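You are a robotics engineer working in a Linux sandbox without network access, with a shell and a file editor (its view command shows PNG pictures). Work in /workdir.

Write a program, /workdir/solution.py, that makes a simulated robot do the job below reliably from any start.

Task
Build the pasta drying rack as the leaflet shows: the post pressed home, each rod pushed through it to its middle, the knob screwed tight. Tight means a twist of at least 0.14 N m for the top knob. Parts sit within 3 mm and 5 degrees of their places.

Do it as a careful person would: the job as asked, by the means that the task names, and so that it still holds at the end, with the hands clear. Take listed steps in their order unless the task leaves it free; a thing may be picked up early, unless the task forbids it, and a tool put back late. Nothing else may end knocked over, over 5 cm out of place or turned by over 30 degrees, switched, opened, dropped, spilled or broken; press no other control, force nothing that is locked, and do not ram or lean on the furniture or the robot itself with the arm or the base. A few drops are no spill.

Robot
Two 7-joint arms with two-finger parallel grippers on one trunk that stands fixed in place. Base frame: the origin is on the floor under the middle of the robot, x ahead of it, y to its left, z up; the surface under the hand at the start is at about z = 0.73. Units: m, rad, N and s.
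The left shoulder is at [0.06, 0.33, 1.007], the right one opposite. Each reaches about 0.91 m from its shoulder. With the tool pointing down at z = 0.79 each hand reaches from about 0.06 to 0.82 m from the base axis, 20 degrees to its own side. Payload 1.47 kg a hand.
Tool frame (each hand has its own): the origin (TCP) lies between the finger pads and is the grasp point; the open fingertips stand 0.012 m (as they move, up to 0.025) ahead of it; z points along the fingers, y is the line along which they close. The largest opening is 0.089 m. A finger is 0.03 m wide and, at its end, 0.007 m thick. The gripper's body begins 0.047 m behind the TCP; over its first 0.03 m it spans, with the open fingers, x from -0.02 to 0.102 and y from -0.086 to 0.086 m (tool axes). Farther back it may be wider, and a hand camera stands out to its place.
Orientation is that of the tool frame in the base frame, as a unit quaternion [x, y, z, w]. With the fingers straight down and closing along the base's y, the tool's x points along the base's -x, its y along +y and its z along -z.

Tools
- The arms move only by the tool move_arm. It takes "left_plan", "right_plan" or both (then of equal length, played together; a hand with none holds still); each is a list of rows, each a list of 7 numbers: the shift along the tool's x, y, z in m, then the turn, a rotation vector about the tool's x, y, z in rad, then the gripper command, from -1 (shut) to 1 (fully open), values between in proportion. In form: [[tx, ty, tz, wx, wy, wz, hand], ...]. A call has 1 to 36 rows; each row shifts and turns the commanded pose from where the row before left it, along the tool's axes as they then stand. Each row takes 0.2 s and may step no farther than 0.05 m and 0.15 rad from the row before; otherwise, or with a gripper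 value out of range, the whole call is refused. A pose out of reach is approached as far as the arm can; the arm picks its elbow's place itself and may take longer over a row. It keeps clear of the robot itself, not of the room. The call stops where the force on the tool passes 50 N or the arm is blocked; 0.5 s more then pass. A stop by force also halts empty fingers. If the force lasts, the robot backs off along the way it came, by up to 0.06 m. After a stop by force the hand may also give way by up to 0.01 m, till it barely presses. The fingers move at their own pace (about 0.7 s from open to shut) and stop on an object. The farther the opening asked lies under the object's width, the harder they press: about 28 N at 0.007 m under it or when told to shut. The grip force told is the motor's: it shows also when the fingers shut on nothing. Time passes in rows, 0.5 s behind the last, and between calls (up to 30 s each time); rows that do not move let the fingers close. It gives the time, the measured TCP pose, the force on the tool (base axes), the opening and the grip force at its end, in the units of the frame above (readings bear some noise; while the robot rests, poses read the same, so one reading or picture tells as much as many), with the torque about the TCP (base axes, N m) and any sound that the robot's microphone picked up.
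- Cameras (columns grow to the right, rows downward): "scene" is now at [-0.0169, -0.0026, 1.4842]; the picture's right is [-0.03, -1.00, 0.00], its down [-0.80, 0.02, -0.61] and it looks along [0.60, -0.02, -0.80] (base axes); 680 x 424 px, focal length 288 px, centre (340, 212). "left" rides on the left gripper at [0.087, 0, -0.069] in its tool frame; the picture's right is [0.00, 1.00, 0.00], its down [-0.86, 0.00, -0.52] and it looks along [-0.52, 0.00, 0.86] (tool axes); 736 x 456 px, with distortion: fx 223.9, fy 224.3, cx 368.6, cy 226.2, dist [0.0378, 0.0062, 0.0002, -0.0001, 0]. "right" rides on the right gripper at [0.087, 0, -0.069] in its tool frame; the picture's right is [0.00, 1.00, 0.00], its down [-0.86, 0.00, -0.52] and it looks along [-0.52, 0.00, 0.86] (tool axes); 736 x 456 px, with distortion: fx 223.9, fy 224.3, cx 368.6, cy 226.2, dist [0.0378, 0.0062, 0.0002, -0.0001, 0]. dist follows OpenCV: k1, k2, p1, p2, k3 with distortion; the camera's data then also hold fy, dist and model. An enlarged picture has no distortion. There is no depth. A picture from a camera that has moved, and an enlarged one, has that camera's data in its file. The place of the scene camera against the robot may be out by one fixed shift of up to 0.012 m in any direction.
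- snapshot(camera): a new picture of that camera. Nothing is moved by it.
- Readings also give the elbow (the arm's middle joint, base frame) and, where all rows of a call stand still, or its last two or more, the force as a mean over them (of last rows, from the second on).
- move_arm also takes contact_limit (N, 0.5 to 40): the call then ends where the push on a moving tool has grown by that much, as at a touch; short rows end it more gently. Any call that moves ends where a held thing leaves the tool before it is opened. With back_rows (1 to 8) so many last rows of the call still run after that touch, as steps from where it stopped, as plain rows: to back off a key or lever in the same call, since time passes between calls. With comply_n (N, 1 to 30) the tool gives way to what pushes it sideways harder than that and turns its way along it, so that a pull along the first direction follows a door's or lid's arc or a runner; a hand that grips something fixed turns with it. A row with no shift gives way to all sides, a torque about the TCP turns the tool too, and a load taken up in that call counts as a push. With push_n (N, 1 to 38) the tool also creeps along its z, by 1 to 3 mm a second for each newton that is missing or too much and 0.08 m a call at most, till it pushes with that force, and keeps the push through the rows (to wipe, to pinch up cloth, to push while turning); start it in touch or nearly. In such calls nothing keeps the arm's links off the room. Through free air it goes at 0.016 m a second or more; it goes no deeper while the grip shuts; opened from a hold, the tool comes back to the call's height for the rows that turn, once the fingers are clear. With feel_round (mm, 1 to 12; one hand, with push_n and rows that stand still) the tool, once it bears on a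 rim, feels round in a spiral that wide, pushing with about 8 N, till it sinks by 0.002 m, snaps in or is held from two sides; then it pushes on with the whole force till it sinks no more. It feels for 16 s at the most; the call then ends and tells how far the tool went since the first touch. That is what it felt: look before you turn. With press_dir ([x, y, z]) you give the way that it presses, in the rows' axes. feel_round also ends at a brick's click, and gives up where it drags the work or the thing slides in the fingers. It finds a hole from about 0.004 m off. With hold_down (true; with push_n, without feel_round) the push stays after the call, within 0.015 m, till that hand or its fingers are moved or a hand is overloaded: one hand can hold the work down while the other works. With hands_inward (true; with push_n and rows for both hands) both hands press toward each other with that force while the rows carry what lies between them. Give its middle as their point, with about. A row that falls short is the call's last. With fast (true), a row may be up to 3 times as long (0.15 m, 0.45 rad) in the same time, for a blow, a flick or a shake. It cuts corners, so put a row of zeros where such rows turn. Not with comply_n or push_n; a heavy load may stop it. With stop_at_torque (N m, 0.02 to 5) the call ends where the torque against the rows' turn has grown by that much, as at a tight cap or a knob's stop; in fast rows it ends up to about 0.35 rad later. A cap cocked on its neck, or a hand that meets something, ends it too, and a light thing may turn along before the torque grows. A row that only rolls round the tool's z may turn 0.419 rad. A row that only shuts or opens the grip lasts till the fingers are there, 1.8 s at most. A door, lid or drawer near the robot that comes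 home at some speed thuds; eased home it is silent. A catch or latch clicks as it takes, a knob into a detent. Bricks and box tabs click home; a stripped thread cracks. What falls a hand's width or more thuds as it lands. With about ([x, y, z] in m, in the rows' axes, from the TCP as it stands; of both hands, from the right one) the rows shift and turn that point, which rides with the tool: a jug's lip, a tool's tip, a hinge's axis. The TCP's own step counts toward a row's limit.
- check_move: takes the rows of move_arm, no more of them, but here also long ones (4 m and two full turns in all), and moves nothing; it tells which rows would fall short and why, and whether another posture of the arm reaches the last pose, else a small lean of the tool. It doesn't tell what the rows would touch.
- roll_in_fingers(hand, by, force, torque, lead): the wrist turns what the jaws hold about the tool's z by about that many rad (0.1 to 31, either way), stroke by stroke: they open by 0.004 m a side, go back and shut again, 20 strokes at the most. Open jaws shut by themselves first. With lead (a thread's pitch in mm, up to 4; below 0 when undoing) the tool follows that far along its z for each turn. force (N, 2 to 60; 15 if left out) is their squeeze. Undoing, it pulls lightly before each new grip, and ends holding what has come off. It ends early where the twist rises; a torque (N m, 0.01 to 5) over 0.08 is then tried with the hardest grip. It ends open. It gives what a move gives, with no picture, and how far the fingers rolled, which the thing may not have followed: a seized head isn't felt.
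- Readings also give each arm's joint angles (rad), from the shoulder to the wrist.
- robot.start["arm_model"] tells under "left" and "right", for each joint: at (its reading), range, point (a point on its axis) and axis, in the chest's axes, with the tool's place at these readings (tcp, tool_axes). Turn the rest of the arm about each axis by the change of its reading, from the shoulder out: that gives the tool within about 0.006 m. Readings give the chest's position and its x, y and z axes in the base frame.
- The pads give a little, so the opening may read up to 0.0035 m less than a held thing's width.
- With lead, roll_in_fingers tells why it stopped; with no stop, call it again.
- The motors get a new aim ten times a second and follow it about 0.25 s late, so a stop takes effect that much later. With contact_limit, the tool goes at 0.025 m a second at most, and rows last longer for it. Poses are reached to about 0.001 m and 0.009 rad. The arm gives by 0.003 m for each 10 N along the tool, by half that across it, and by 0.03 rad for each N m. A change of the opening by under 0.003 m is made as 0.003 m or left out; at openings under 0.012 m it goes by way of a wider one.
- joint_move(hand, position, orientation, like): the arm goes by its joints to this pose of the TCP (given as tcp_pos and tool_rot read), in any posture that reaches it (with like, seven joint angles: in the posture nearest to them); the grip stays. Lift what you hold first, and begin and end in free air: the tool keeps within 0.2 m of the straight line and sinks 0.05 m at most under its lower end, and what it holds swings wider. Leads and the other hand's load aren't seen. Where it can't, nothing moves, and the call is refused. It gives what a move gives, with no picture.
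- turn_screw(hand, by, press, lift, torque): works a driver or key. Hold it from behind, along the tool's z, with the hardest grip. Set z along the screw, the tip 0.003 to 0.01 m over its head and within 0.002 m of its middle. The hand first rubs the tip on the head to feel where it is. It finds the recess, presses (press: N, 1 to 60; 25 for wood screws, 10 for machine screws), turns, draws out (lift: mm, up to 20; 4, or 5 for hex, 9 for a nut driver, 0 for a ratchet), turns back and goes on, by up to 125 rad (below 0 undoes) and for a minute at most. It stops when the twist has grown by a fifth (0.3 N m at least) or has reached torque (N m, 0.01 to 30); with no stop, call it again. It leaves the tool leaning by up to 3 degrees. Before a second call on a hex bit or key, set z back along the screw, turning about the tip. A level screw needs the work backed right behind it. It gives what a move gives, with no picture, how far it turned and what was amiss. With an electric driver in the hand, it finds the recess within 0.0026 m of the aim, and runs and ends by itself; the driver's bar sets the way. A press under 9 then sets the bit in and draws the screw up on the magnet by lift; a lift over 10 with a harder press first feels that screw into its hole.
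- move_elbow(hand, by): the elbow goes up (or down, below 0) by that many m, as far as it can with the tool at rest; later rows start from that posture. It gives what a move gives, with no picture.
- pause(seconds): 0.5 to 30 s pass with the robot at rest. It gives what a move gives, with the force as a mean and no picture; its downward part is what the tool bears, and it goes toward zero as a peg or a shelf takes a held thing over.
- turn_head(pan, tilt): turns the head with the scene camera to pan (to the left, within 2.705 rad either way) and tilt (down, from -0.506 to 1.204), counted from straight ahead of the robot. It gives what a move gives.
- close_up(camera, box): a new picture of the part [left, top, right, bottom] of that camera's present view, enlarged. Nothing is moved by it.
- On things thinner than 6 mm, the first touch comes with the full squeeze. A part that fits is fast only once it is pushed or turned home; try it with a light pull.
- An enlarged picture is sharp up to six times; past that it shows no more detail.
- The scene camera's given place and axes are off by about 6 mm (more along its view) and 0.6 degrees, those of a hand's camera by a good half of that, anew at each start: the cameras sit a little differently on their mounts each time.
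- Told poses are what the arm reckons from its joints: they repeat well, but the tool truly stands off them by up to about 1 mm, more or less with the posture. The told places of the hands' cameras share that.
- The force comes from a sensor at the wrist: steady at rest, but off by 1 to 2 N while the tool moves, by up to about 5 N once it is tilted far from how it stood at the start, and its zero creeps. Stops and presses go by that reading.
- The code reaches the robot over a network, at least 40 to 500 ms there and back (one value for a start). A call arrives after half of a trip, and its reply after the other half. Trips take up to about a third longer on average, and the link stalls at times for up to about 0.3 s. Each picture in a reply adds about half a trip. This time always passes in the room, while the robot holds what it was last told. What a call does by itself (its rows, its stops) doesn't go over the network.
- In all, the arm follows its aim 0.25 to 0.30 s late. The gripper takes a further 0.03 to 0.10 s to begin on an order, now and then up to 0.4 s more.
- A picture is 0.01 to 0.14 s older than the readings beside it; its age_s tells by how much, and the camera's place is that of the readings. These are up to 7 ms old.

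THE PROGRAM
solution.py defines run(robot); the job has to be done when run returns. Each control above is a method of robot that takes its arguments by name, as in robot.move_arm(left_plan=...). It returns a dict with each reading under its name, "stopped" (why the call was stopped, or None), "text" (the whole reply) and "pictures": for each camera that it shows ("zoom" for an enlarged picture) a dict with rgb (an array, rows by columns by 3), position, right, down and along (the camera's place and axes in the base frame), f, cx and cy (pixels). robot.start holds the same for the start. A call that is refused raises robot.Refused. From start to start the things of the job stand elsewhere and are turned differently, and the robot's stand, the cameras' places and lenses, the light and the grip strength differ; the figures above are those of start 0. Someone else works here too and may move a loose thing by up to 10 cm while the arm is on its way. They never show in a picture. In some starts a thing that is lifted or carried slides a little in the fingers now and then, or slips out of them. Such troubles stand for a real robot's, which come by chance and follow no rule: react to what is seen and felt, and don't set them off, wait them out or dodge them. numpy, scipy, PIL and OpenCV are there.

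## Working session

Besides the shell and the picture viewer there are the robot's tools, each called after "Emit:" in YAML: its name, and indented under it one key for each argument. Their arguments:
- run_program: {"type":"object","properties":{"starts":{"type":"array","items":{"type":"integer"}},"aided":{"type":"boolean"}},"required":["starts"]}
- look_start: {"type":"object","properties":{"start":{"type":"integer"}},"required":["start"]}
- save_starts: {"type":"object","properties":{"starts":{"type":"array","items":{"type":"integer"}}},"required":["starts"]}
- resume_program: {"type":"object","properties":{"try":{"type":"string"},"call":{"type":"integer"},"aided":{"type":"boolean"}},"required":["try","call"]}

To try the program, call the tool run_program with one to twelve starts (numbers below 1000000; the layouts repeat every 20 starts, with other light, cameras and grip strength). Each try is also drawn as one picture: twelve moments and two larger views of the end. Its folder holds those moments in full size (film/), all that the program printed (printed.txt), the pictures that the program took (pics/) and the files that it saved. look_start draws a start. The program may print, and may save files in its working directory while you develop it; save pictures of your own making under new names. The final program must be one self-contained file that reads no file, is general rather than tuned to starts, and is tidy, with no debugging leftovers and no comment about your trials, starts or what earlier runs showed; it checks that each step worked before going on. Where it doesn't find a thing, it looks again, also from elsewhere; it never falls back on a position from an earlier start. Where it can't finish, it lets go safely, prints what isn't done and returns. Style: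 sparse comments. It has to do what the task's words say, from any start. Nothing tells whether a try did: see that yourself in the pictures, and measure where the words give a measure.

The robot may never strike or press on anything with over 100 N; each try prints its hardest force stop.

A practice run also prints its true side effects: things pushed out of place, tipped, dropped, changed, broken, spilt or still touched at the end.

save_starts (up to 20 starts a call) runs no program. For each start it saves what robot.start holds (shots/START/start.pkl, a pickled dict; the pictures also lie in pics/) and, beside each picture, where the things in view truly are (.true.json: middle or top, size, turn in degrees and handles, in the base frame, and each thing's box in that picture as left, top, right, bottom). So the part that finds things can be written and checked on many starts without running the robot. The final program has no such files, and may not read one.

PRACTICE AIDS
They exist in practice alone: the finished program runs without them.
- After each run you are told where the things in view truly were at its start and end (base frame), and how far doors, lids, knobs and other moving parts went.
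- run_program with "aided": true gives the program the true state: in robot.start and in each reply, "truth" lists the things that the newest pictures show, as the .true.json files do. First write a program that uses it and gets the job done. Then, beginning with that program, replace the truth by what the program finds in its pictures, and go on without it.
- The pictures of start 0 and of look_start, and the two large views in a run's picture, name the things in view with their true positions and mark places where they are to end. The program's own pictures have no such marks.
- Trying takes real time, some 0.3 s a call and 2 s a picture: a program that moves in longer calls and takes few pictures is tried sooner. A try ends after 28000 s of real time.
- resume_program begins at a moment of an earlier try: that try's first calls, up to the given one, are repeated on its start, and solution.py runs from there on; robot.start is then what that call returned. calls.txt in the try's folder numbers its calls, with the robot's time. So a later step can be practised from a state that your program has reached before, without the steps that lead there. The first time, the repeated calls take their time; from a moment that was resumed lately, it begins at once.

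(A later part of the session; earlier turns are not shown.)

```bash
cd /workdir; head -c 29000 dev/p6_job.py
```

```text
ENTRY = 95 * DEG  # the side from which the rods go in
FIRST_STROKE = 2 * POST_RADIUS + 0.008
DROOP = 1.4 * DEG  # of a half-inserted rod, from the play in its hole
STEEP, FLAT = 0.2, 0.7  # how far the hand leans out from the rack at a rod
LEANS = (-0.9, 0.45)  # how far the hand can lean at the table
KNOB_HOLD = down(ENTRY - PI + 0.9)
TIGHT = 0.22  # N m, with a margin over what the task asks


def lengthwise(p, axis, up):
    """A rod's frame at p: z along axis, y as near to up as can be."""
    side = unit(np.cross(up, axis))
    return pose(p, np.column_stack([side, np.cross(axis, side), axis]))


def rod_hold(along, depth, lean):
    """The tool's pose in a rod's frame, with the hand's camera toward z."""
    R = LYING.T @ down(0, lean)
    return pose(along * EZ - depth * R[:, 2], R)


def poised(hole, held, gap):
    """The tool pose with the held rod's tip this far before the post."""
    rod = lengthwise(held[:3, 3], held[:3, 2] * np.sign(held[0, 2]), -EZ)
    return hole @ pose(EZ * (POST_RADIUS + gap + ROD_HALF)) @ inv(rod)


def hanging(offset):
    """A loose rod's pose in its hole, with its middle this far out."""
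    return spin(EX * DROOP * (offset > POST_RADIUS)) @ pose(EZ * offset)


class Job(Bench):
    """The leaflet's steps."""

    def foot_grasps(self, arm, T, wish=None):
        """Top grasps beside the notch, with the camera over the notch."""
        yaw = heading(T[:3, 0])

        def cost(azimuth):
            turns = [wrap(azimuth - arm.outward(T[:3, 3]))]
            if wish is not None:
                turns.append(turns[0] + wrap(wish - azimuth, PI))
            return max(np.abs(turns))

        flips = sorted((0, PI), key=lambda flip: cost(yaw + flip))
        return [T @ spin(EZ * flip) @ pose((-0.045, 0, 0.027), down(0, lean)) for lean in (0, -0.25) for flip in flips]

    def set_lower_foot(self):
        """Lays the lower foot where both hands reach it and the rods will have room."""
        self.park(*self.arms)
        T = next(self.sightings(self.right, LOWER), None)
        if T is None:
            raise Trouble("no lower foot was found")
        cells, room = self.bare_spots(0.17, Body(LOWER, Frame(T)))
        left, right = (norm((cells - arm.shoulder)[:, :2], axis=1) for arm in self.arms)
        strain = 0.7 * np.maximum(np.maximum(left, right) - 0.58, 0) + 3 * np.maximum(right - 0.6, 0)
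        spot = cells[np.argmax(room - strain - 0.15 * norm(cells - T[:3, 3], axis=1))]
        yaw = ENTRY - HOLES[0][1]
        arm = self.left if T[1, 3] > 0 else self.right

        def places(tool, held):
            now = heading((tool @ held)[:3, 0])
            turn = wrap(yaw - now, PI)
            return [pose(spot, rot(EZ * (now + by))) for by in (turn, turn - np.copysign(PI, turn))]

        held = self.pick(arm, LOWER, lambda T: self.foot_grasps(arm, T, yaw), 2 * FOOT[1], FULL_OPENING)
        goals = places(arm.tcp, held)
        goal = goals[self.bring(arm, [[raised(goal, 0.05) @ inv(held), goal @ inv(held)] for goal in goals])]
        held = self.in_hand(arm, LOWER, held)
        arm.move(raised(goal, 0.012) @ inv(held), step=0.02)
        arm.move(raised(goal, -0.008) @ inv(held), step=0.003, contact_limit=4)
        T = levelled(arm.tcp @ held)
        self.let_go(arm)
        self.calibrate(T)

    def calibrate(self, T):
        """Works out how the cameras sit on their mounts, from views of the lower foot."""
        foot, centre = Body(LOWER, Frame(T, 0.008, [0.001, 0.001, 0.04])), T[:3, 3]
        views = []
        for arm, other in (self.arms, self.arms[::-1]):
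            self.park(other)
            for turn, lean, distance in ((1.6, 0.15, 0.19), (1.6, -0.55, 0.25), (0, -0.2, 0.2), (-1.6, -0.55, 0.25), (-1.6, 0.15, 0.19)):
                with suppress(OutOfReach):
                    azimuths = arm.outward(centre) + turn * np.array([1, 0.7])
                    self.travel(arm, *(self.eyes.stand(arm, centre, a, lean, distance) for a in azimuths), height=0.08, rest=1)
                    views.append(self.eyes.view(arm.side, corners(LOWER, T), 0.02))
        self.park(self.right)
        views.append(self.eyes.view("scene", corners(LOWER, T), 0.03))
        for name, mount in self.eyes.mount.items():
            mount.restart(*((0.01, 0.012) if name == "scene" else (0.005, 0.008)))
        fit([(view, [foot]) for view in views], 15 * MM)
        failed = min(match(view, foot) for view in views) < GOOD_MATCH
        for mount in self.eyes.mount.values():
            mount.T = mount.prior if failed else mount.T
            mount.restart()
        if failed:
            raise Trouble("the lower foot moved while it was looked at")
        self.rack = foot.frames[0].restart()
        self.table = self.rack.T[2, 3]
        self.built = [foot]

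    def fetch(self, shape, grasps, width, opening, seats, height):
        """The right hand brings a part this high over one of its seats, which seats(held) gives best first."""
        arm = self.right
        onward = lambda held: [[raised(self.rack.T @ seat, z) @ inv(held) for z in (height, 0)] for seat in seats(held)]
        held = self.pick(arm, shape, grasps, width, opening, onward)
        seat = seats(held)[self.bring(arm, onward(held))]
        return seat, self.in_hand(arm, shape, held)

    def mate(self, arm, home, depth):
        """Lowers the held part from depth above home into its seat and presses it."""
        arm.trim(raised(home, depth + 0.003), 0.003)
        arm.move(raised(home, -0.002), step=0.002, contact_limit=5)
        if arm.tcp[2, 3] - home[2, 3] > depth - 0.003:
            arm.press([arm.aim] * 3, 15, feel_round=3)
        arm.press([arm.aim] * 10, 25)
        if arm.tcp[2, 3] - home[2, 3] > depth / 2:
            raise Trouble("the part did not go into its seat")

    def set_cross_foot(self):
        arm = self.right
        outward = toward(arm.outward(self.rack.T[:3, 3]))
        seats = lambda held: sorted((spin(EZ * PI / 2), spin(EZ * -PI / 2)), key=lambda S: -(self.rack.T @ S @ inv(held))[:3, 0] @ outward)
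        seat, held = self.fetch(CROSS, lambda T: self.foot_grasps(arm, T), 2 * FOOT[1], FULL_OPENING, seats, 0.05)
        for height in (0.036, 0.019):
            arm.trim(raised(self.rack.T @ seat, height) @ inv(held))
            held = self.sight(arm, CROSS, held, [self.eyes.view(name, self.rack_points()) for name in (arm.side, "scene")])
        self.mate(arm, self.rack.T @ seat @ inv(held), 0.015)
        self.let_go(arm)
        self.built.append(Body(CROSS, self.rack, Frame(seat, [0.0004, 0.0004, 0], [0, 0, 0.015])))

    def post_grasps(self, T):
        """Grasps round the post's middle, with the camera toward its top."""
        side = unit(np.cross(T[:3, 2], EZ))
        R = np.column_stack([T[:3, 2], side, np.cross(T[:3, 2], side)])
        return [backed(pose(carry(T, along * EZ), R @ rot(EX * roll)), 0.014 if roll else 0.005)
                for along in (0.15, 0.19) for roll in (0, 0.3, -0.3)]

    def set_post(self):
        arm, top = self.right, FOOT[2] * EZ
        facing_left = toward(arm.outward(self.rack.T[:3, 3]) + 0.3)
        seats = lambda held: sorted((pose(top), pose(top, rot(EZ * PI))), key=lambda S: -(self.rack.T @ S @ inv(held))[:3, 2] @ facing_left)
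        seat, held = self.fetch(POST, self.post_grasps, 2 * POST_RADIUS, 0.062, seats, 0.07)
        mouth = carry(self.rack.T, top)
        area = mouth + np.array(list(product((-0.04, 0.04), (-0.04, 0.04), (-0.03, 0.1))))
        for height in (0.039, 0.031):
            arm.trim(raised(self.rack.T @ seat, height) @ inv(held))
            views = [self.from_side(mouth, area), self.eyes.view("scene", np.vstack([area, mouth + 0.34 * EZ]))]
            held = self.sight(arm, POST, held, views)
        arm.heard.clear()
        self.mate(arm, self.rack.T @ seat @ inv(held), TENON[2])
        self.let_go(arm)
        self.post = Body(POST, self.rack, Frame(seat))
        self.built.append(self.post)
        arm.move(backed(arm.aim, 0.14))

    def post_top(self):
        return carry(self.post.T, POST_HEIGHT * EZ)

    def post_is_home(self):
        sounds = [line for line in self.right.heard if "snap" in line or "pop" in line]
        return bool(sounds) and "snap" in sounds[-1]

    def press_post(self):
        """Unless it has snapped in, presses the post with a fingertip on either side of its stud."""
        arm = self.right
        self.park(*self.arms)
        self.find_rack()
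        for _ in range(2):
            if self.post_is_home():
                return
            arm.width = 0.018
            goal = pose(self.post_top() + fingertip(arm.width) * EZ, down(ENTRY - PI))
            self.travel(arm, raised(goal, 0.025), height=0.38, rest=1)
            arm.move(raised(goal, -0.005), step=0.004, contact_limit=4)
            arm.press([arm.aim] * 14, 38)
            proud = arm.tcp[2, 3] - goal[2, 3]
            arm.width = 0.024
            arm.go(raised(goal, 0.04))
        if proud > 3.5 * MM and not self.post_is_home():
            raise Trouble("the post will not go home")

    def turn_rack(self, k):
        """The right hand takes the post by its top, astride the top rod, turns hole k to the entry side and holds it there."""
        arm, top = self.right, self.post_top() - 0.012 * EZ
        turn = wrap(ENTRY - heading(self.post.T[:3, :3] @ toward(HOLES[k][1])), PI)
        azimuth = ENTRY + wrap(HOLES[max([k, *self.rods])][1] - HOLES[k][1], PI)
        grasps = [(pose(top, down(a - turn)), pose(top, down(a))) for a in (azimuth - PI, azimuth)]
        start, end = grasps[0]
        far, off = arm.miss(start)
        if far < 0.01 and abs(turn) < 0.12 and not arm.width:
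            return
        if far < 0.01 and off < 0.55:
            arm.grip(0.048)
        else:
            self.free(arm)
            arm.width = 0.065
            start, end = grasps[self.travel(arm, *([raised(a, 0.07), a, b] for a, b in grasps), height=0.38)]
            arm.go(start, step=0.02, contact_limit=6)
        arm.trim(start)
        if abs(arm.grip(0) - 2 * POST_RADIUS) > 0.003:
            raise Trouble("the post's top was missed")
        arm.move(end, raised(end, -0.002), turn=0.07, rest=1)
        self.rack.T = pose(top, rot(EZ * turn)) @ pose(-top) @ self.rack.T
        self.find_rack()

    def rod_grasps(self, T):
        """Grasps at the rod's middle, then toward its ends; the fingers go deeper where it lies in the comb."""
        outward = T[:3, 2] * np.sign(T[:3, 2] @ toward(self.left.outward(T[:3, 3]) + 0.5))
        in_comb = abs(T[2, 3] - self.table - 0.024) < 0.005 and abs(T[2, 2]) < 0.03
        below = 0.0107 if in_comb else 0.0048
        grasps = []
        for holds in ((0, STEEP), (-0.025, STEEP), (0.045, STEEP)), ((0.09, STEEP), (0.045, LEANS[1]), (0.1, LEANS[1])):
            for back, (along, lean) in product((outward, -outward), holds):
                depth = fingertip(0.019) - (below - 0.015 * np.sin(lean)) / np.cos(lean)
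                grasps.append(lengthwise(T[:3, 3], back, EZ) @ rod_hold(along, depth, lean))
        return grasps

    def feed(self, goal, axis, zero):
        """Slides the held rod along axis till the tool is abreast of goal, giving way to side loads."""
        arm, ease, stops = self.left, np.zeros(3), 0
        for _ in range(12):
            rest = (goal[:3, 3] - arm.tcp[:3, 3]) @ axis
            if abs(rest) < 0.6 * MM or stops > 4 or arm.opening < 0.008:
                return
            way, start = axis * np.sign(rest), pose(ease) @ arm.aim
            end = pose(way * np.clip(abs(rest) - ease @ way, 1.2 * MM, 0.05)) @ start
            stopped = bool(arm.move(start, end, step=0.0025, contact_limit=3, rest=3))
            stops += stopped
            side = np.cross(way, np.cross(arm.force - zero, way))
            ease = unit(side) * (0.5 + 0.3 * min(norm(side), 4)) * MM * (norm(side) > 0.8) - way * 0.002 * stopped

    def enter_rod(self, k):
        """Brings a rod and pushes its tip through hole k."""
        arm, (height, angle) = self.left, HOLES[k]
        entry = lengthwise(carry(self.post.T, height * EZ), toward(ENTRY), EZ)
        onward = lambda held: [[raised(poised(entry, held, 0.06), 0.03), poised(entry, held, -FIRST_STROKE)]]
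        held = self.pick(arm, ROD, self.rod_grasps, 2 * ROD_RADIUS, 0.019, onward)
        lay, self.last_rod = arm.tcp @ held, None
        arm.go(raised(arm.aim, 0.02), step=0.01)
        self.bring(arm, onward(held))
        self.turn_rack(k)
        facing_entry = np.sign(self.post.T[:3, :3] @ toward(angle) @ toward(ENTRY))
        hole = self.post.frames[1].T @ lengthwise(height * EZ, toward(angle) * facing_entry, EZ)
        for _ in range(3):
            for gap in (0.025, 0.008):
                arm.go(poised(self.rack.T @ hole, held, gap), step=0.01, rest=2, contact_limit=5)
                mouth = carry(self.rack.T @ hole, POST_RADIUS * EZ)
                views = [self.eyes.view(arm.side), self.eyes.view(arm.side, np.array([mouth, arm.tcp[:3, 3]]), 0.03),
                         self.eyes.view("scene", np.vstack([self.rack_points(), corners(ROD, arm.tcp @ held)]))]
                held = self.sight(arm, ROD, held, views)
            axis = self.rack.T @ hole
            arm.trim(poised(axis, held, 0.004))
            self.feed(poised(axis, held, -FIRST_STROKE), axis[:3, 2], arm.force)
            offset = (inv(axis) @ arm.tcp @ held)[2, 3]
            if offset < ROD_HALF + (-0.012 if arm.opening > 0.008 else 0.012):
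                arm.load, self.last_rod = None, lay
                self.rods[k] = Body(ROD, self.rack, Frame(hole), Frame(hanging(offset)))
                return
            if arm.opening < 0.008:
                raise Trouble("the rod has slipped")
            arm.move(poised(axis, held, 0.025), step=0.003, contact_limit=15)
        raise Trouble("the rod would not go into its hole")

    def fit_rods(self, views, rods):
        """Measures rods in their holes. Gives how well each matches."""
        for reach in (4 * MM, 10 * MM):
            for rod in rods:
                seat, slide = rod.frames[2], slide_to_ends(views, rod.T, 0.06, self.built, rod)
                seat.T = seat.T @ pose(EZ * slide * (abs(slide) > 2.5 * MM))
                seat.restart([0.0003, 0.0003, 0.005], [0.015, 0.015, 0])
            self.measure(views, rods, reach)
            for rod in rods:
                rod.frames[2].restart()
            shares = [max(match(view, rod, self.built) for view in views) for rod in rods]
            if min(shares) > GOOD_MATCH:
                break
        return shares

    def rod_offset(self, k, lean):
        """Looks down on the end of rod k. Gives how far its middle stands out of the post, toward the left hand."""
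        arm, rod, flip = self.left, self.rods[k], spin(EY * PI)
        if rod.T[:3, 2] @ toward(ENTRY) < 0:
            rod.frames[1].T, rod.frames[2].T = rod.frames[1].T @ flip, flip @ rod.frames[2].T @ flip
        end, clear = carry(rod.T, ROD_HALF * EZ), rod.T @ rod_hold(ROD_HALF + 0.045, 0.008, lean)
        above = pose(end + 0.08 * EZ, rot(EZ * 0.35)) @ pose(-end) @ clear
        if arm.miss(clear)[0] < 0.25 and norm(carry(inv(rod.T), arm.aim[:3, 3])[:2]) < 0.035:
            arm.grip(0.028)
            arm.go(clear, above, step=0.025, rest=1)
        else:
            arm.width = 0.028
            self.travel(arm, [above, clear, rod.T @ rod_hold(ROD_HALF - 0.025, 0.008, lean)], height=0.3, rest=1)
        area = np.vstack([self.rack_points(), corners(ROD, rod.T)])
        share, = self.fit_rods([self.eyes.view(arm.side), self.eyes.view("scene", area, 0.03)], [rod])
        if share < 0.3:
            del self.rods[k]
        if share < GOOD_MATCH:
            raise Trouble("the rod is not where it was left")
        return rod.frames[2].T[2, 3]

    def straddle(self, T, lean):
        """Brings the open left fingers onto the end of the rod at T."""
        self.left.go(T @ rod_hold(ROD_HALF + 0.045, 0.008, lean), step=0.025)
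        self.left.go(T @ rod_hold(ROD_HALF - 0.025, 0.008, lean), step=0.02, rest=3, contact_limit=6)

    def centre_rod(self, k):
        """Takes rod k by its end and pushes it to its middle."""
        arm, rod = self.left, self.rods[k]
        lean = STEEP if k == max(self.rods) else FLAT
        for _ in range(6):
            offset = self.rod_offset(k, lean)
            if abs(offset) < 1.4 * MM:
                return
            axis = chain(rod.frames[:2])
            self.straddle(axis @ hanging(offset), lean)
            zero, held = arm.force, inv(arm.tcp) @ axis @ hanging(offset)
            held[1, 3] -= carry(held, (ROD_HALF - 0.025) * EZ)[1]
            if abs(arm.grip(0) - 2 * ROD_RADIUS) > 0.003:
                continue
            if offset > 2 * POST_RADIUS:
                arm.go(raised(axis @ pose(EZ * offset) @ inv(held), 0.001), step=0.002, rest=3)
            self.feed(axis @ inv(held), axis[:3, 2], zero)
            rod.frames[2].T = hanging((inv(axis) @ arm.tcp @ held)[2, 3])
        raise Trouble("the rod would not go to its middle")

    def set_rod(self, k):
        """A rod that has to be searched for is fetched before the right hand takes the post, as that arm hides the table."""
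        if k in self.rods or self.last_rod is not None:
            self.turn_rack(k)
        if k not in self.rods:
            self.enter_rod(k)
        self.centre_rod(k)

    def check_rods(self):
        """Looks all rods over, and centres again any that have shifted."""
        arm, rods = self.left, dict(self.rods)
        self.recover()
        self.find_rack()
        area = np.vstack([corners(body.shape, body.T) for body in self.parts])
        views = [self.eyes.view("scene", area)]
        arm.width = 0.01
        self.travel(arm, *(self.eyes.stand(arm, carry(self.post.T, 0.2 * EZ), ENTRY + turn, 0.6, 0.38) for turn in (0, 0.4)), height=0.3, rest=1)
        shares = self.fit_rods(views + [self.eyes.view(arm.side, area)], list(rods.values()))
        self.park(arm)
        good = [k for k, share in zip(rods, shares) if share > 0.4 and abs(rods[k].frames[2].T[2, 3]) < 2.2 * MM]
        strays = [k for k in range(len(HOLES)) if k not in good]
        for k in strays:
            self.set_rod(k)
            self.park(arm)
        if strays:
            self.turn_rack(len(HOLES) - 1)
            self.recover()

    def knob_grasps(self, T):
        """Grasps from above; those come first that leave the knob most nearly in line with the fingers."""
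        centre, up = middle(KNOB, T), T[:3, 2] if T[2, 2] < 0.998 else EZ
        natural = self.right.outward(centre)
        rated = []
        for azimuth in (*(natural + np.arange(-4, 5) * 0.45), heading(up), heading(up) + PI):
            slant = np.clip(np.arctan2(up @ toward(azimuth), up[2]), *LEANS)
            for lean, side in product({slant, 0, 0.25, -0.25, -0.5, *LEANS}, (0, 0.3, -0.3)):
                R = down(azimuth, lean) @ rot(EX * side)
                skew = norm(between(up, -R[:, 2]))
                cost = (skew > 0.07) + skew + 0.3 * abs(wrap(azimuth - natural)) + 0.2 * abs(lean) + abs(side)
                if abs(up @ R[:, 1]) < 0.45:
                    rated.append((cost, pose(centre + 0.005 * EZ - 0.01 * R[:, 2], R)))
        return [grasp for _, grasp in sorted(rated, key=lambda item: item[0])]

    def fetch_knob(self):
        """Gets the knob into the right hand, in line with the fingers; if it isn't, stands it on bare wood and takes it anew."""
        arm = self.right
        self.park(*self.arms)
        cells, room = self.bare_spots(0.08)
        reach = norm((cells - arm.shoulder)[:, :2], axis=1)
        room -= np.maximum(0.3 - norm(self.from_rack(cells), axis=1), 0) + np.maximum(np.abs(reach - 0.45) - 0.15, 0)
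        for _ in range(5):
            held = self.pick(arm, KNOB, self.knob_grasps, 2 * KNOB_RADIUS, 0.049)
            if held[2, 2] < -0.997:
                return held
            spot = cells[np.argmax(room - 0.05 * norm(cells - arm.tcp[:3, 3], axis=1))]
            lean = np.clip(np.arctan2(-held[0, 2], -held[2, 2]), *LEANS)
            turns = [down(arm.outward(spot) + turn, lean) for turn in (0, -0.8, 0.8, -1.6, 1.6)]
            goals = [pose(spot + KNOB_RADIUS * EZ - R @ middle(KNOB, held), R) for R in turns]
            self.put_down(arm, *sorted(goals, key=lambda goal: not self.suits(arm, goal, backed(goal, 0.06))))
        raise Trouble("the knob will not stand upright")

    def knob_area(self):
        return self.post_top() + np.array(list(product((-0.03, 0.03), (-0.03, 0.03), (-0.08, 0.06))))

    def set_knob(self):
        """Brings the knob and leaves it on its stud."""
        arm = self.right
        held = self.fetch_knob()

        def holding(height):
            return pose(self.post_top() + height * EZ - KNOB_HOLD @ held[:3, 3], KNOB_HOLD)

        self.bring(arm, [[holding(0.035), holding(0.0)]])
        held = self.in_hand(arm, KNOB, held)
        for _ in range(3):
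            for height in (0.022, 0.017):
                arm.trim(holding(height))
                views = [self.from_side(self.post_top(), self.knob_area()), self.eyes.view("scene", self.knob_area()),
                         self.eyes.view("scene", self.rack_points())]
                held = self.sight(arm, KNOB, held, views)
            if held[2, 2] > -np.cos(5 * DEG):
                raise Trouble("the knob has tilted in the fingers")
            arm.trim(holding(0.015))
            arm.move(holding(0.0), step=0.0015, contact_limit=3)
            gap = (arm.tcp @ held)[2, 3] - self.post_top()[2]
            if gap < STUD_HEIGHT - 2.5 * MM:
                arm.grip(0.048)
                arm.load = None
                self.knob = Body(KNOB, self.rack, Frame(pose(EZ * (FOOT[2] + POST_HEIGHT))), Frame(pose(EZ * gap)))
                return
        raise Trouble("the knob would not go onto its stud")

    def knob_gap(self):
        """Measures how far the knob stands above the post."""
        views = [self.eyes.view("scene", self.knob_area()), self.eyes.view("scene", self.rack_points())]
        seat = self.knob.frames[2].restart([0.0003, 0.0003, 0.005], [0.03, 0.03, 0])
        self.measure(views, [self.knob], 6 * MM)
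        seat.restart()
        if match(views[0], self.knob, self.built) < 0.45:
            self.knob = None
            raise Trouble("the knob is not on the post")
        return seat.T[2, 3]

    def screw_knob(self):
        """Screws the knob down and tight, while the left fingers keep the top rod from swinging round."""
        arm, top = self.right, len(HOLES) - 1
        if self.knob is None:
            self.set_knob()
        gap = self.knob_gap()
        goal = pose(self.post_top() + (gap + KNOB_HEIGHT - 0.001) * EZ, KNOB_HOLD)
        if arm.miss(goal)[0] > 0.01:
            arm.width = 0.06
            self.travel(arm, [raised(goal, 0.035), goal], height=0.39)
        arm.trim(goal)
        self.rod_offset(top, FLAT)
        self.straddle(self.rods[top].T, FLAT)
        self.left.grip(0.017)
        stiff = any(arm.roll(5 * PI, 0.1) for _ in range(4))
        self.knob.frames[2].T = pose(EZ * (arm.tcp[2, 3] - goal[2, 3] + gap))
        if self.knob_gap() > 2.5 * MM:
            if stiff:
                arm.roll(-5 * PI, 0.3)
            raise Trouble("the knob did not run down its thread")
        if not any(arm.roll(1.0, torque) for torque in (TIGHT, TIGHT, 0.8 * TIGHT)):
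            raise Trouble("the knob did not come tight")

    def steps(self):
        yield "lay the lower foot", self.set_lower_foot, ()
        yield "fit the cross foot", self.set_cross_foot, ()
        yield "stand the post in the feet", self.set_post, ()
        yield "press the post home", self.press_post, ()
        for k in range(len(HOLES)):
            yield f"rod {k + 1}", self.set_rod, (k,)
        yield "check the rods", self.check_rods, ()
        yield "check the post", self.press_post, ()
        yield "screw the knob tight", self.screw_knob, ()
        yield "look the rack over", self.check_rods, ()

    def attempt(self, name, step, arguments):
        for again in range(5):
            try:
                if again:
                    self.recover()
                if again and self.rack:
                    self.find_rack()
                step(*arguments)
                return True
            except (Trouble, self.robot.Refused) as trouble:
                print(f"{name}: {trouble}")
        return False

    def work(self, first=0):
        steps = list(self.steps())[first:]
        while steps and self.attempt(*steps[0]):
            steps.pop(0)
        if not steps:
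            print("the rack is built")
            return
        for arm in self.arms:
            with suppress(Trouble, self.robot.Refused):
                self.free(arm)
                self.park(arm)
        print("not done:", ", ".join(name for name, _, _ in steps))


def run(robot):
    Job(robot).work()
```

```bash
cd /workdir; tail -c +29001 dev/p6_job.py; cat dev/dbg0.py dev/dbg1.py dev/x4.py dev/x2.py lg.sh
```

```text
import pickle as _pk, time as _time
from PIL import Image as _Image
np.set_printoptions(precision=4, suppress=True, linewidth=200)
_LOG = None
def log(*a):
    global _LOG
    if _LOG is None: _LOG = open('log.txt', 'w')
    print(*a, file=_LOG); _LOG.flush()
class Spy:
    def __init__(s, r): s.r = r; s.start = r.start; s.Refused = r.Refused; s.n = 0; s.last = r.start; s.npic = 0; s.truth = r.start.get('truth')
    def __getattr__(s, name):
        f = getattr(s.r, name)
        def call(**kw):
            s.n += 1
            try: r = f(**kw)
            except s.r.Refused as e:
                log(f'#{s.n} {name} REFUSED {e}'); raise
            if r.get('truth'): s.truth = r['truth']
            if name in ('snapshot', 'close_up'):
                s.npic += 1
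                log(f"#{s.n} pic{s.npic} {kw['camera']}")
            elif name == 'check_move':
                log(f'#{s.n} check', 'ok' if 'every row' in r['text'] else r['text'][:260].replace('\n', ' '), len(kw.get('left_plan', kw.get('right_plan'))))
            else:
                s.last = r
                hs = [h for h in ('left', 'right') if h + '_plan' in kw or kw.get('hand') == h] or ['left', 'right']
                known = ('tcp_pos','tool_rot','contact_force','mean force','wrist_torque','opening','finger_force','joint angles','elbow','chest ','head pan','joints allow')
                extra = [l for l in r['text'].split('\n') if not any(k in l.split(':')[0] for k in known) and not l.startswith('t:')]
                for h in hs:
                    o = ' '.join(f'{k}={np.round(v, 2) if k in ("press_dir", "by") else v}' for k, v in kw.items() if not k.endswith('_plan') and k not in ('position', 'orientation', 'like', 'hand'))
                    extra = [e.replace('the force on the tool changed by as much as was asked; the commanded pose now lies on the row\'s line, as far along as the tool got', 'touch') for e in extra]
                    log(f"#{s.n} t={r['t']} {name if name != 'move_arm' else ''} {h[0].upper()} n={len(kw.get(h + '_plan', []))} {o or ''} p={r[h + '_tcp_pos']} F={r.get(h + '_mean force', r[h + '_contact_force'])} T={r[h + '_wrist_torque']} op={r[h + '_opening']}/{r[h + '_finger_force']} q={[round(v, 1) for v in r[h + '_joint angles']]} ey={r[h + '_elbow'][1]:.2f} {extra or ''}")
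            return r
        return call

_n = [0]
_fit = fit
def fit(scenes, reach=8 * MM):
    _fit(scenes, reach); _last[:] = [scenes]
_last = [None]
def show(tag, scenes=None):
    scenes = scenes or _last[0]
    _n[0] += 1
    for k, (v, b) in enumerate(scenes):
        draw(v, b, f'd{_n[0]:03d}_{tag}_{k}.jpg')
    log(f'  d{_n[0]:03d}', tag, [[round(float(match(v, x, b)), 2) for x in (b if len(b) < 5 else b[:3] + b[-1:])] for v, b in scenes])
def _hook(cls, name, after):
    if not hasattr(cls, name): return
    f = getattr(cls, name)
    def g(self, *a, **k):
        try: r = f(self, *a, **k)
        except Trouble as e:
            log('  TROUBLE in', name, e)
            if _last[0] and name in ('in_hand', 'calibrate', 'sight', 'rod_offset', 'find_rack', 'knob_gap'): show('bad_' + name)
            raise
        after(self, r, *a, **k); return r
    setattr(cls, name, g)
def _ex(self, r, arm, shape, *a):
    log('  examine', NAMES[shape], None if r is None else (six(r[0]), middle(shape, r[0])))
def _truth(self, word, near):
    t = self.robot.truth
    if t:
        c = [x['centre'] for x in t if word in x['name']]
        if c: return min(c, key=lambda p: norm(np.subtract(p, near)))
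_hook(Job, 'examine', _ex)
_hook(Job, 'take', lambda self, r, arm, shape, goal, *a: (log('  take', r, six(goal)), show('take' if r else 'bad_take')))
_hook(Job, 'pick', lambda self, r, *a, **k: log('  held', six(r)))
_hook(Job, 'travel', lambda self, r, arm, *c, **k: r and log('  choice', r, 'of', len(c)))
_hook(Job, 'park', lambda self, r, *a, **k: None)
_recognise = recognise
def recognise(view, shape, T, reach):
    r = _recognise(view, shape, T, reach)
    log('  recognise', NAMES[shape], 'head' if reach > 0.012 else 'hand', middle(shape, r[0]), 'axis', r[0][:3, 2].round(2), 'share %.2f' % r[1])
    if r[1] < 0.75 or shape is KNOB:
        _n[0] += 1; draw(view, [Body(shape, Frame(r[0]))], f'd{_n[0]:03d}_rec.jpg'); log(f'  d{_n[0]:03d}')
    return r
_routes = Mover.routes
def _rts(self, arm, goal, height):
    for way in _routes(self, arm, goal, height):
        if self.post:
            P = np.array(arm.trace(way, 0.015, 0.1))
            log('  route', arm.side, 'len %.2f' % norm(np.diff(P[:, :3, 3], axis=0), axis=1).sum(), 'top %.2f' % P[:, 2, 3].max(), 'room %.3f' % self.clearance(arm, P).min())
        yield way
Mover.routes = _rts
_hook(Job, 'in_hand', lambda self, r, arm, shape, held, *a, **k: (log('  in hand', six(inv(held) @ r)), show('inhand')))
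_hook(Job, 'sight', lambda self, r, arm, shape, held, *a, **k: (log('  sight: held moved', six(inv(held) @ r), 'rack', six(self.rack.T)), show('sight')))
_hook(Job, 'rod_offset', lambda self, r, k, *a: (log('  rod offset', k, six(self.rods[k].frames[2].T), 'at', self.rods[k].T[:3, 3], 'rack', six(self.rack.T), 'true', _truth(self, 'drying rod', self.rods[k].T[:3, 3])), show('offset')))
_hook(Job, 'fit_rods', lambda self, r, views, rods: len(rods) > 1 and (log('  all rods', np.array([x.frames[2].T[2, 3] * 1000 for x in rods]).round(1), np.round(r, 2)), show('rods')))
_hook(Job, 'knob_gap', lambda self, r: (log('  knob gap', six(self.knob.frames[2].T)), show('gap')))
_hook(Job, 'find_rack', lambda self, r: (log('  find rack', six(self.rack.T)), show('rack')))
_hook(Job, 'calibrate', lambda self, r, *a: (log('  calib', six(self.rack.T), {n: six(inv(self.eyes.nominal[n]) @ m.T) for n, m in self.eyes.mount.items()}), log('  calib', [round(float(match(v, b[0])), 2) for v, b in _last[0]])))
_hook(Job, 'mate', lambda self, r, arm, home, *a, **k: log('  mate end', six(inv(home) @ arm.tcp)))
_hook(Arm, 'trim', lambda self, r, goal, *a, **k: log('  trim', six(inv(goal) @ self.tcp)))

_G = dict(LOWER=LOWER, CROSS=CROSS, POST=POST, ROD=ROD, KNOB=KNOB, Frame=Frame, Body=Body, Arm=Arm, Eyes=Eyes, Job=Job)
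def save_job(job, path):
    class P(_pk.Pickler):
        def persistent_id(s, o):
            if o is job.robot: return 'robot'
            for k, v in _G.items():
                if o is v: return k
    with open(path, 'wb') as f: P(f, 4).dump(job)
def load_job(robot, path):
    class U(_pk.Unpickler):
        def persistent_load(s, k): return robot if k == 'robot' else _G[k]
    job = U(open(path, 'rb')).load()
    return job
_attempt = Job.attempt
def _att(self, name, *a):
    i = [s[0] for s in self.steps()].index(name)
    log(f'== step {i} {name} after call {self.robot.n} cpu {_time.process_time():.0f} wall {_time.time() - _t0:.0f}')
    save_job(self, f'ck{i:02d}.pkl')
    return _attempt(self, name, *a)
Job.attempt = _att
_t0 = _time.time()
_run = run
RESUME = None
def run(robot):
    import traceback
    try:
        robot = Spy(robot)
        if RESUME:
            job = load_job(robot, f'/workdir/runs/{RESUME[0]}/ck{RESUME[1]:02d}.pkl')
            robot.n = RESUME[2]
            if len(RESUME) > 3: RESUME[3](job)
            else: job.work(RESUME[1])
        else: _run(robot)
        log(f'== end cpu {_time.process_time():.0f} wall {_time.time() - _t0:.0f}')
    except Exception:
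        log(traceback.format_exc()); print(traceback.format_exc()[-600:])
# practice harness: three rods only, and the program's own hand lets parts fall once, to exercise the recovery
def _run(robot):
    job = Job(robot)
    HOLES[:] = [HOLES[0], HOLES[4], HOLES[8]]
    rs = np.random.RandomState(int(abs(robot.start['left_tcp_pos'][0] * 1e4 + robot.start['pictures']['scene']['rgb'].sum())) % 100000)
    todo = [ROD, KNOB] + [[POST], [CROSS], []][rs.randint(3)]
    _bring = Mover.bring
    def bring(self, arm, choices):
        if arm.load.shape in todo:
            todo.remove(arm.load.shape)
            h = rs.uniform(0.03, 0.1)
            arm.move(pose(EZ * h + rs.uniform(-0.015, 0.015, 3)) @ arm.aim @ spin(EZ * rs.uniform(-0.2, 0.2)))
            log('  TEST DROP', NAMES[arm.load.shape], h)
            arm.grip(arm.opening + 0.015); arm.grip(0)
            raise Trouble(f'test drop {NAMES[arm.load.shape]} {h:.2f}')
        return _bring(self, arm, choices)
    Mover.bring = bring
    job.work()
def exp(job):
    r = job.robot
    job.rods = job.eyes.rods = dict(enumerate(job.built[3:])); job.built = job.built[:3]
    job.built[1].frames[1].restart([0.0004, 0.0004, 0], [0, 0, 0.015])
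    for a in (job.left, job.right):
        a.read(r.start); a.aim = a.tcp.copy()
    job.right.width = 0; job.left.width = 0.01
    job.right.grip(0.048)
    job.knob = Body(KNOB, job.rack, Frame(pose(EZ * (FOOT[2] + POST_HEIGHT))), Frame(pose(EZ * 0.0075)))
    job.work(15)
    r.snapshot(camera='scene')
RESUME = ('016_start6', 13, 668, exp)
#!/bin/bash
# lg.sh run from to
d=$(ls -d /workdir/runs/$1* | head -1); awk -v a=${2:-0} -v b=${3:-99999} '{ if (match($0,/^#[0-9]+/)) n=substr($0,2,RLENGTH-1)+0; if (n>=a && n<=b) print }' $d/log.txt | grep -v '^#[0-9]* pic' | sed 's/array(//g; s/, /,/g; s/  */ /g' | cut -c1-${4:-330}
```

```bash
cd /workdir; ls runs | tail -8; ./lg.sh 023_start21 55 135 200 | grep -v check; cat runs/023_start21/printed.txt
```

```text
021_start9
022_start0
023_start21
023_start25
023_start28
023_start35
023_start36
023_start39
#55 t=73.6 R n=13 p=[0.4231,-0.0171,0.844] F=[0.0,0.0,-0.4] T=[0.02,-0.01,0.01] op=0.0889/0.0 q=[1.9,0.3,-1.1,2.4,0.5,0.5,-0.3] ey=-0.22 
#58 t=77.0 R n=13 p=[0.3981,0.1066,0.8641] F=[0.1,0.3,-0.3] T=[-0.05,0.0,-0.01] op=0.0889/0.1 q=[2.0,1.1,-1.3,1.6,0.6,1.3,1.5] ey=-0.06 
#61 t=79.0 R n=6 p=[0.4551,0.0369,0.8484] F=[0.1,0.1,-0.1] T=[-0.01,0.01,0.01] op=0.0889/0.0 q=[1.7,0.7,-1.2,1.9,0.9,1.2,1.0] ey=-0.11 
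#64 t=83.9 R n=20 p=[0.3899,-0.4507,1.0502] F=[0.4,0.5,0.0] T=[-0.06,0.05,0.01] op=0.0889/0.1 q=[2.2,0.5,-2.7,2.2,0.2,1.4,-0.6] ey=-0.24 
#65 t=86.8 joint_move R n=0 p=[0.3898,-0.4507,1.0498] F=[-0.2,-0.1,-0.1] T=[0.01,-0.01,0.01] op=0.0889/0.1 q=[0.8,-0.7,-0.8,2.2,-0.5,1.5,0.2] ey=-0.48 
 calib [470.73 19.02 729.74 0.01 0.01 -5.13] {'left': [ 1.51,-3.33,-2.42,-0.41, 0.28, 0.27]),'right': [ 0.11, 3.2 ,-3.77,-0.02,-0.08,-0.11]),'scene': [ 0.12,-11.84, 0.4 , -0.4 , -0.35, -0.29])}
 calib [0.97,0.97,0.96,0.97,0.97,0.97,0.95,0.93,0.92,0.96,0.93]
== step 1 fit the cross foot after call 66 cpu 6 wall 120
 recognise cross foot head [ 0.5052 -0.3767 0.7543] axis [ 0.01 -0.08 1. ] share 0.96
#70 t=90.6 R n=6 p=[0.4468,-0.416,0.9292] F=[-0.1,0.3,0.2] T=[-0.04,-0.01,-0.01] op=0.0889/0.2 q=[1.0,-0.9,-1.2,2.5,-0.8,1.0,-0.3] ey=-0.54 
#71 t=91.6 R n=2 p=[0.4477,-0.4195,0.9279] F=[0.1,0.1,0.1] T=[0.0,0.01,0.01] op=0.0889/0.2 q=[1.0,-0.9,-1.2,2.5,-0.8,1.0,-0.3] ey=-0.54 
 recognise cross foot hand [ 0.5067 -0.3741 0.7507] axis [-0. -0.07 1. ] share 0.97
 examine cross foot ([ 506.69,-373.06, 735.78, 3.84, -1.24, 35.62]),[ 0.5067,-0.3741, 0.7507]))
#75 t=94.5 R n=4 p=[0.4704,-0.4072,0.8301] F=[0.1,0.3,-0.2] T=[-0.05,0.01,0.02] op=0.0889/0.1 q=[1.5,-0.7,-1.6,2.3,-0.8,0.9,-0.2] ey=-0.53 
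#77 t=98.0 R n=4 contact_limit=6 p=[0.4701,-0.4021,0.7601] F=[0.3,0.2,-0.2] T=[-0.02,0.04,0.02] op=0.0889/0.1 q=[1.7,-0.7,-1.9,2.4,-1.0,0.8,-0.1] ey=-0.54 
#78 t=99.8 R n=1 p=[0.4699,-0.402,0.76] F=[0.21,0.02,-0.04] T=[0.04,0.02,0.0] op=0.046/27.6 q=[1.7,-0.8,-1.9,2.4,-1.0,0.8,-0.1] ey=-0.54 
 take True [ 470.24 -400.88 761.03 -167.98 -54.14 -1.89]
 d005 take [[0.97],[0.96]]
 held [ 46.03 -0.83 25.94 179.78 -0.33 -0.2 ]
#79 t=100.8 R n=2 p=[0.4795,-0.3876,0.8218] F=[-0.1,-0.5,-1.9] T=[0.02,0.05,0.0] op=0.046/28.3 q=[1.6,-0.7,-1.7,2.3,-0.8,0.9,-0.1] ey=-0.52 
 TEST DROP cross foot 0.04695913312165352
#80 t=101.8 R n=1 p=[0.4794,-0.3871,0.8215] F=[0.14,0.02,-0.58] T=[-0.01,0.01,0.01] op=0.0603/0.2 q=[1.6,-0.7,-1.7,2.3,-0.8,0.9,-0.1] ey=-0.52 
#81 t=103.0 R n=1 p=[0.4794,-0.387,0.8215] F=[0.13,0.05,-0.1] T=[-0.01,0.02,0.01] op=0.0/22.2 q=[1.6,-0.7,-1.7,2.3,-0.8,0.9,-0.1] ey=-0.52 
#82 t=104.0 pause L n=0 seconds=0.5 p=[0.3898,0.4499,1.05] F=[0.19,0.21,-0.27] T=[-0.05,0.03,0.0] op=0.0889/0.0 q=[0.8,-0.7,-0.8,2.2,-0.5,1.5,0.2] ey=0.48 
#82 t=104.0 pause R n=0 seconds=0.5 p=[0.4794,-0.387,0.8215] F=[0.1,0.06,-0.1] T=[-0.02,0.03,0.01] op=0.0/22.9 q=[1.6,-0.7,-1.7,2.3,-0.8,0.9,-0.1] ey=-0.52 
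#83 t=105.1 pause L n=0 seconds=0.5 p=[0.3898,0.4499,1.05] F=[0.21,0.17,-0.29] T=[-0.07,0.02,0.0] op=0.0889/0.0 q=[0.8,-0.7,-0.8,2.2,-0.5,1.5,0.2] ey=0.48 
#83 t=105.1 pause R n=0 seconds=0.5 p=[0.4794,-0.387,0.8215] F=[0.09,0.03,-0.11] T=[-0.02,0.0,0.01] op=0.0/22.9 q=[1.6,-0.7,-1.7,2.3,-0.8,0.9,-0.1] ey=-0.52 
#84 t=106.1 R n=1 p=[0.4794,-0.387,0.8215] F=[0.13,0.02,-0.14] T=[-0.03,-0.01,0.01] op=0.02/0.1 q=[1.6,-0.7,-1.7,2.3,-0.8,0.9,-0.1] ey=-0.52 
#85 t=107.2 R n=2 p=[0.4797,-0.3914,0.8817] F=[0.1,0.0,0.1] T=[0.01,0.01,0.01] op=0.02/0.0 q=[1.4,-0.7,-1.5,2.3,-0.7,1.0,-0.1] ey=-0.51 
#87 t=109.5 R n=8 p=[0.3897,-0.4496,1.0493] F=[0.1,0.2,0.0] T=[-0.03,0.03,0.01] op=0.02/0.0 q=[0.9,-0.8,-0.8,2.2,-0.6,1.6,0.2] ey=-0.50 
 find rack [470.74 19.05 729.58 -0.01 -0.03 -5.1 ]
 d006 rack [[0.92]]
 recognise cross foot head [ 0.5507 -0.4226 0.7627] axis [0. 0.03 1. ] share 0.28
 d007
#92 t=113.1 R n=6 p=[0.4011,-0.3801,1.0707] F=[0.4,-0.1,-0.5] T=[0.01,0.02,0.01] op=0.02/0.0 q=[0.7,-1.1,-0.6,2.5,-0.7,1.2,0.4] ey=-0.51 
 recognise cross foot head [ 0.5577 -0.4295 0.7556] axis [-0.02 -0.03 1. ] share 0.30
 d008
#96 t=116.5 R n=6 p=[0.5212,-0.5018,1.0695] F=[0.1,0.5,-0.2] T=[-0.07,0.0,-0.03] op=0.02/0.2 q=[1.0,-0.8,-1.1,2.1,-0.8,1.0,0.2] ey=-0.52 
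#97 t=117.5 R n=2 p=[0.5193,-0.4992,1.07] F=[0.4,0.1,-0.3] T=[-0.01,0.02,-0.01] op=0.02/0.1 q=[1.0,-0.8,-1.1,2.1,-0.8,1.0,0.2] ey=-0.52 
 recognise cross foot head [ 0.5591 -0.4327 0.7565] axis [-0. -0.07 1. ] share 0.70
 d009
#101 t=120.7 R n=5 p=[0.4954,-0.4656,0.9309] F=[0.2,0.0,0.0] T=[-0.01,0.03,0.01] op=0.0889/0.0 q=[1.2,-0.9,-1.4,2.3,-0.9,1.0,-0.2] ey=-0.56 
 recognise cross foot hand [ 0.5586 -0.4305 0.7567] axis [ 0.02 -0.07 1. ] share 0.63
 d010
 examine cross foot ([ 558.26,-429.47, 741.77, 4.02, 0.44, 28.92]),[ 0.5586,-0.4305, 0.7567]))
#105 t=123.6 R n=4 p=[0.5213,-0.4564,0.8382] F=[0.1,0.1,-0.3] T=[-0.01,0.01,0.0] op=0.0889/0.1 q=[1.6,-0.9,-1.7,2.1,-0.9,1.1,-0.2] ey=-0.55 
#108 t=125.4 R n=5 p=[0.4957,-0.4632,0.9315] F=[0.0,0.6,-0.4] T=[-0.07,-0.02,-0.02] op=0.0889/0.1 q=[1.2,-0.9,-1.3,2.3,-0.9,1.0,-0.2] ey=-0.56 
 recognise cross foot hand [ 0.5589 -0.4304 0.7567] axis [ 0.03 -0.07 1. ] share 0.64
 d011
 examine cross foot ([ 558.41,-429.34, 741.75, 4.38, 0.83, 28.97]),[ 0.5589,-0.4304, 0.7567]))
#112 t=128.5 R n=4 p=[0.5221,-0.4567,0.8381] F=[0.0,0.0,-0.1] T=[0.01,0.0,0.01] op=0.0889/0.0 q=[1.6,-0.8,-1.8,2.1,-0.9,1.1,-0.2] ey=-0.55 
#115 t=130.3 R n=5 p=[0.4959,-0.4639,0.9316] F=[0.1,0.3,-0.2] T=[-0.02,-0.01,-0.01] op=0.0889/0.1 q=[1.2,-0.9,-1.3,2.3,-0.8,1.0,-0.2] ey=-0.55 
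 recognise cross foot hand [ 0.5588 -0.43 0.7569] axis [-0.04 0.06 1. ] share 0.66
 d012
 examine cross foot ([ 559.44,-430.83, 741.93, -3.88, -1.42, 28.89]),[ 0.5588,-0.43 , 0.7569]))
#119 t=133.4 R n=4 p=[0.516,-0.4464,0.8389] F=[-0.1,0.0,0.2] T=[0.0,-0.01,0.01] op=0.0889/0.0 q=[1.6,-0.7,-1.7,2.2,-1.0,1.0,-0.1] ey=-0.53 
#122 t=135.2 R n=5 p=[0.4955,-0.4633,0.932] F=[0.0,0.5,-0.1] T=[-0.06,-0.01,-0.01] op=0.0889/0.0 q=[1.1,-0.9,-1.3,2.3,-0.8,1.0,-0.3] ey=-0.55 
 recognise cross foot hand [ 0.5579 -0.4308 0.7565] axis [ 0.02 -0.08 1. ] share 0.65
 d013
 examine cross foot ([ 557.69,-429.64, 741.51, 4.73, -0.29, 28.96]),[ 0.5579,-0.4308, 0.7565]))
#126 t=138.1 R n=4 p=[0.5189,-0.4587,0.837] F=[0.2,0.0,0.1] T=[0.0,0.02,0.02] op=0.0889/0.2 q=[1.6,-0.8,-1.8,2.1,-0.8,1.1,-0.2] ey=-0.55 
#129 t=139.9 R n=5 p=[0.4943,-0.4637,0.9314] F=[0.3,0.3,0.1] T=[-0.03,0.04,-0.01] op=0.0889/0.1 q=[1.1,-0.9,-1.3,2.3,-0.8,1.0,-0.3] ey=-0.55 
 recognise cross foot hand [ 0.5581 -0.4306 0.757 ] axis [ 0.02 -0.09 1. ] share 0.68
 d014
 examine cross foot ([ 557.79,-429.26, 742.06, 5.35, -0.29, 28.9 ]),[ 0.5581,-0.4306, 0.757 ]))
#133 t=142.6 R n=4 p=[0.5195,-0.4589,0.8371] F=[0.2,0.1,0.1] T=[-0.02,0.03,0.02] op=0.0889/0.0 q=[1.6,-0.8,-1.8,2.1,-0.8,1.1,-0.2] ey=-0.54 
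fit the cross foot: test drop cross foot 0.05
fit the cross foot: no cross foot could be picked up
fit the cross foot: the right hand fell short by 0.319 m (stopped in row 9 (right hand): the held thing left the tool; the commanded pose is now the measured one)
fit the cross foot: the cross foot has slipped
fit the cross foot: the cross foot has slipped
not done: fit the cross foot, stand the post in the feet, press the post home, rod 1, rod 2, rod 3, check the rods, check the post, screw the knob tight, look the rack over
```

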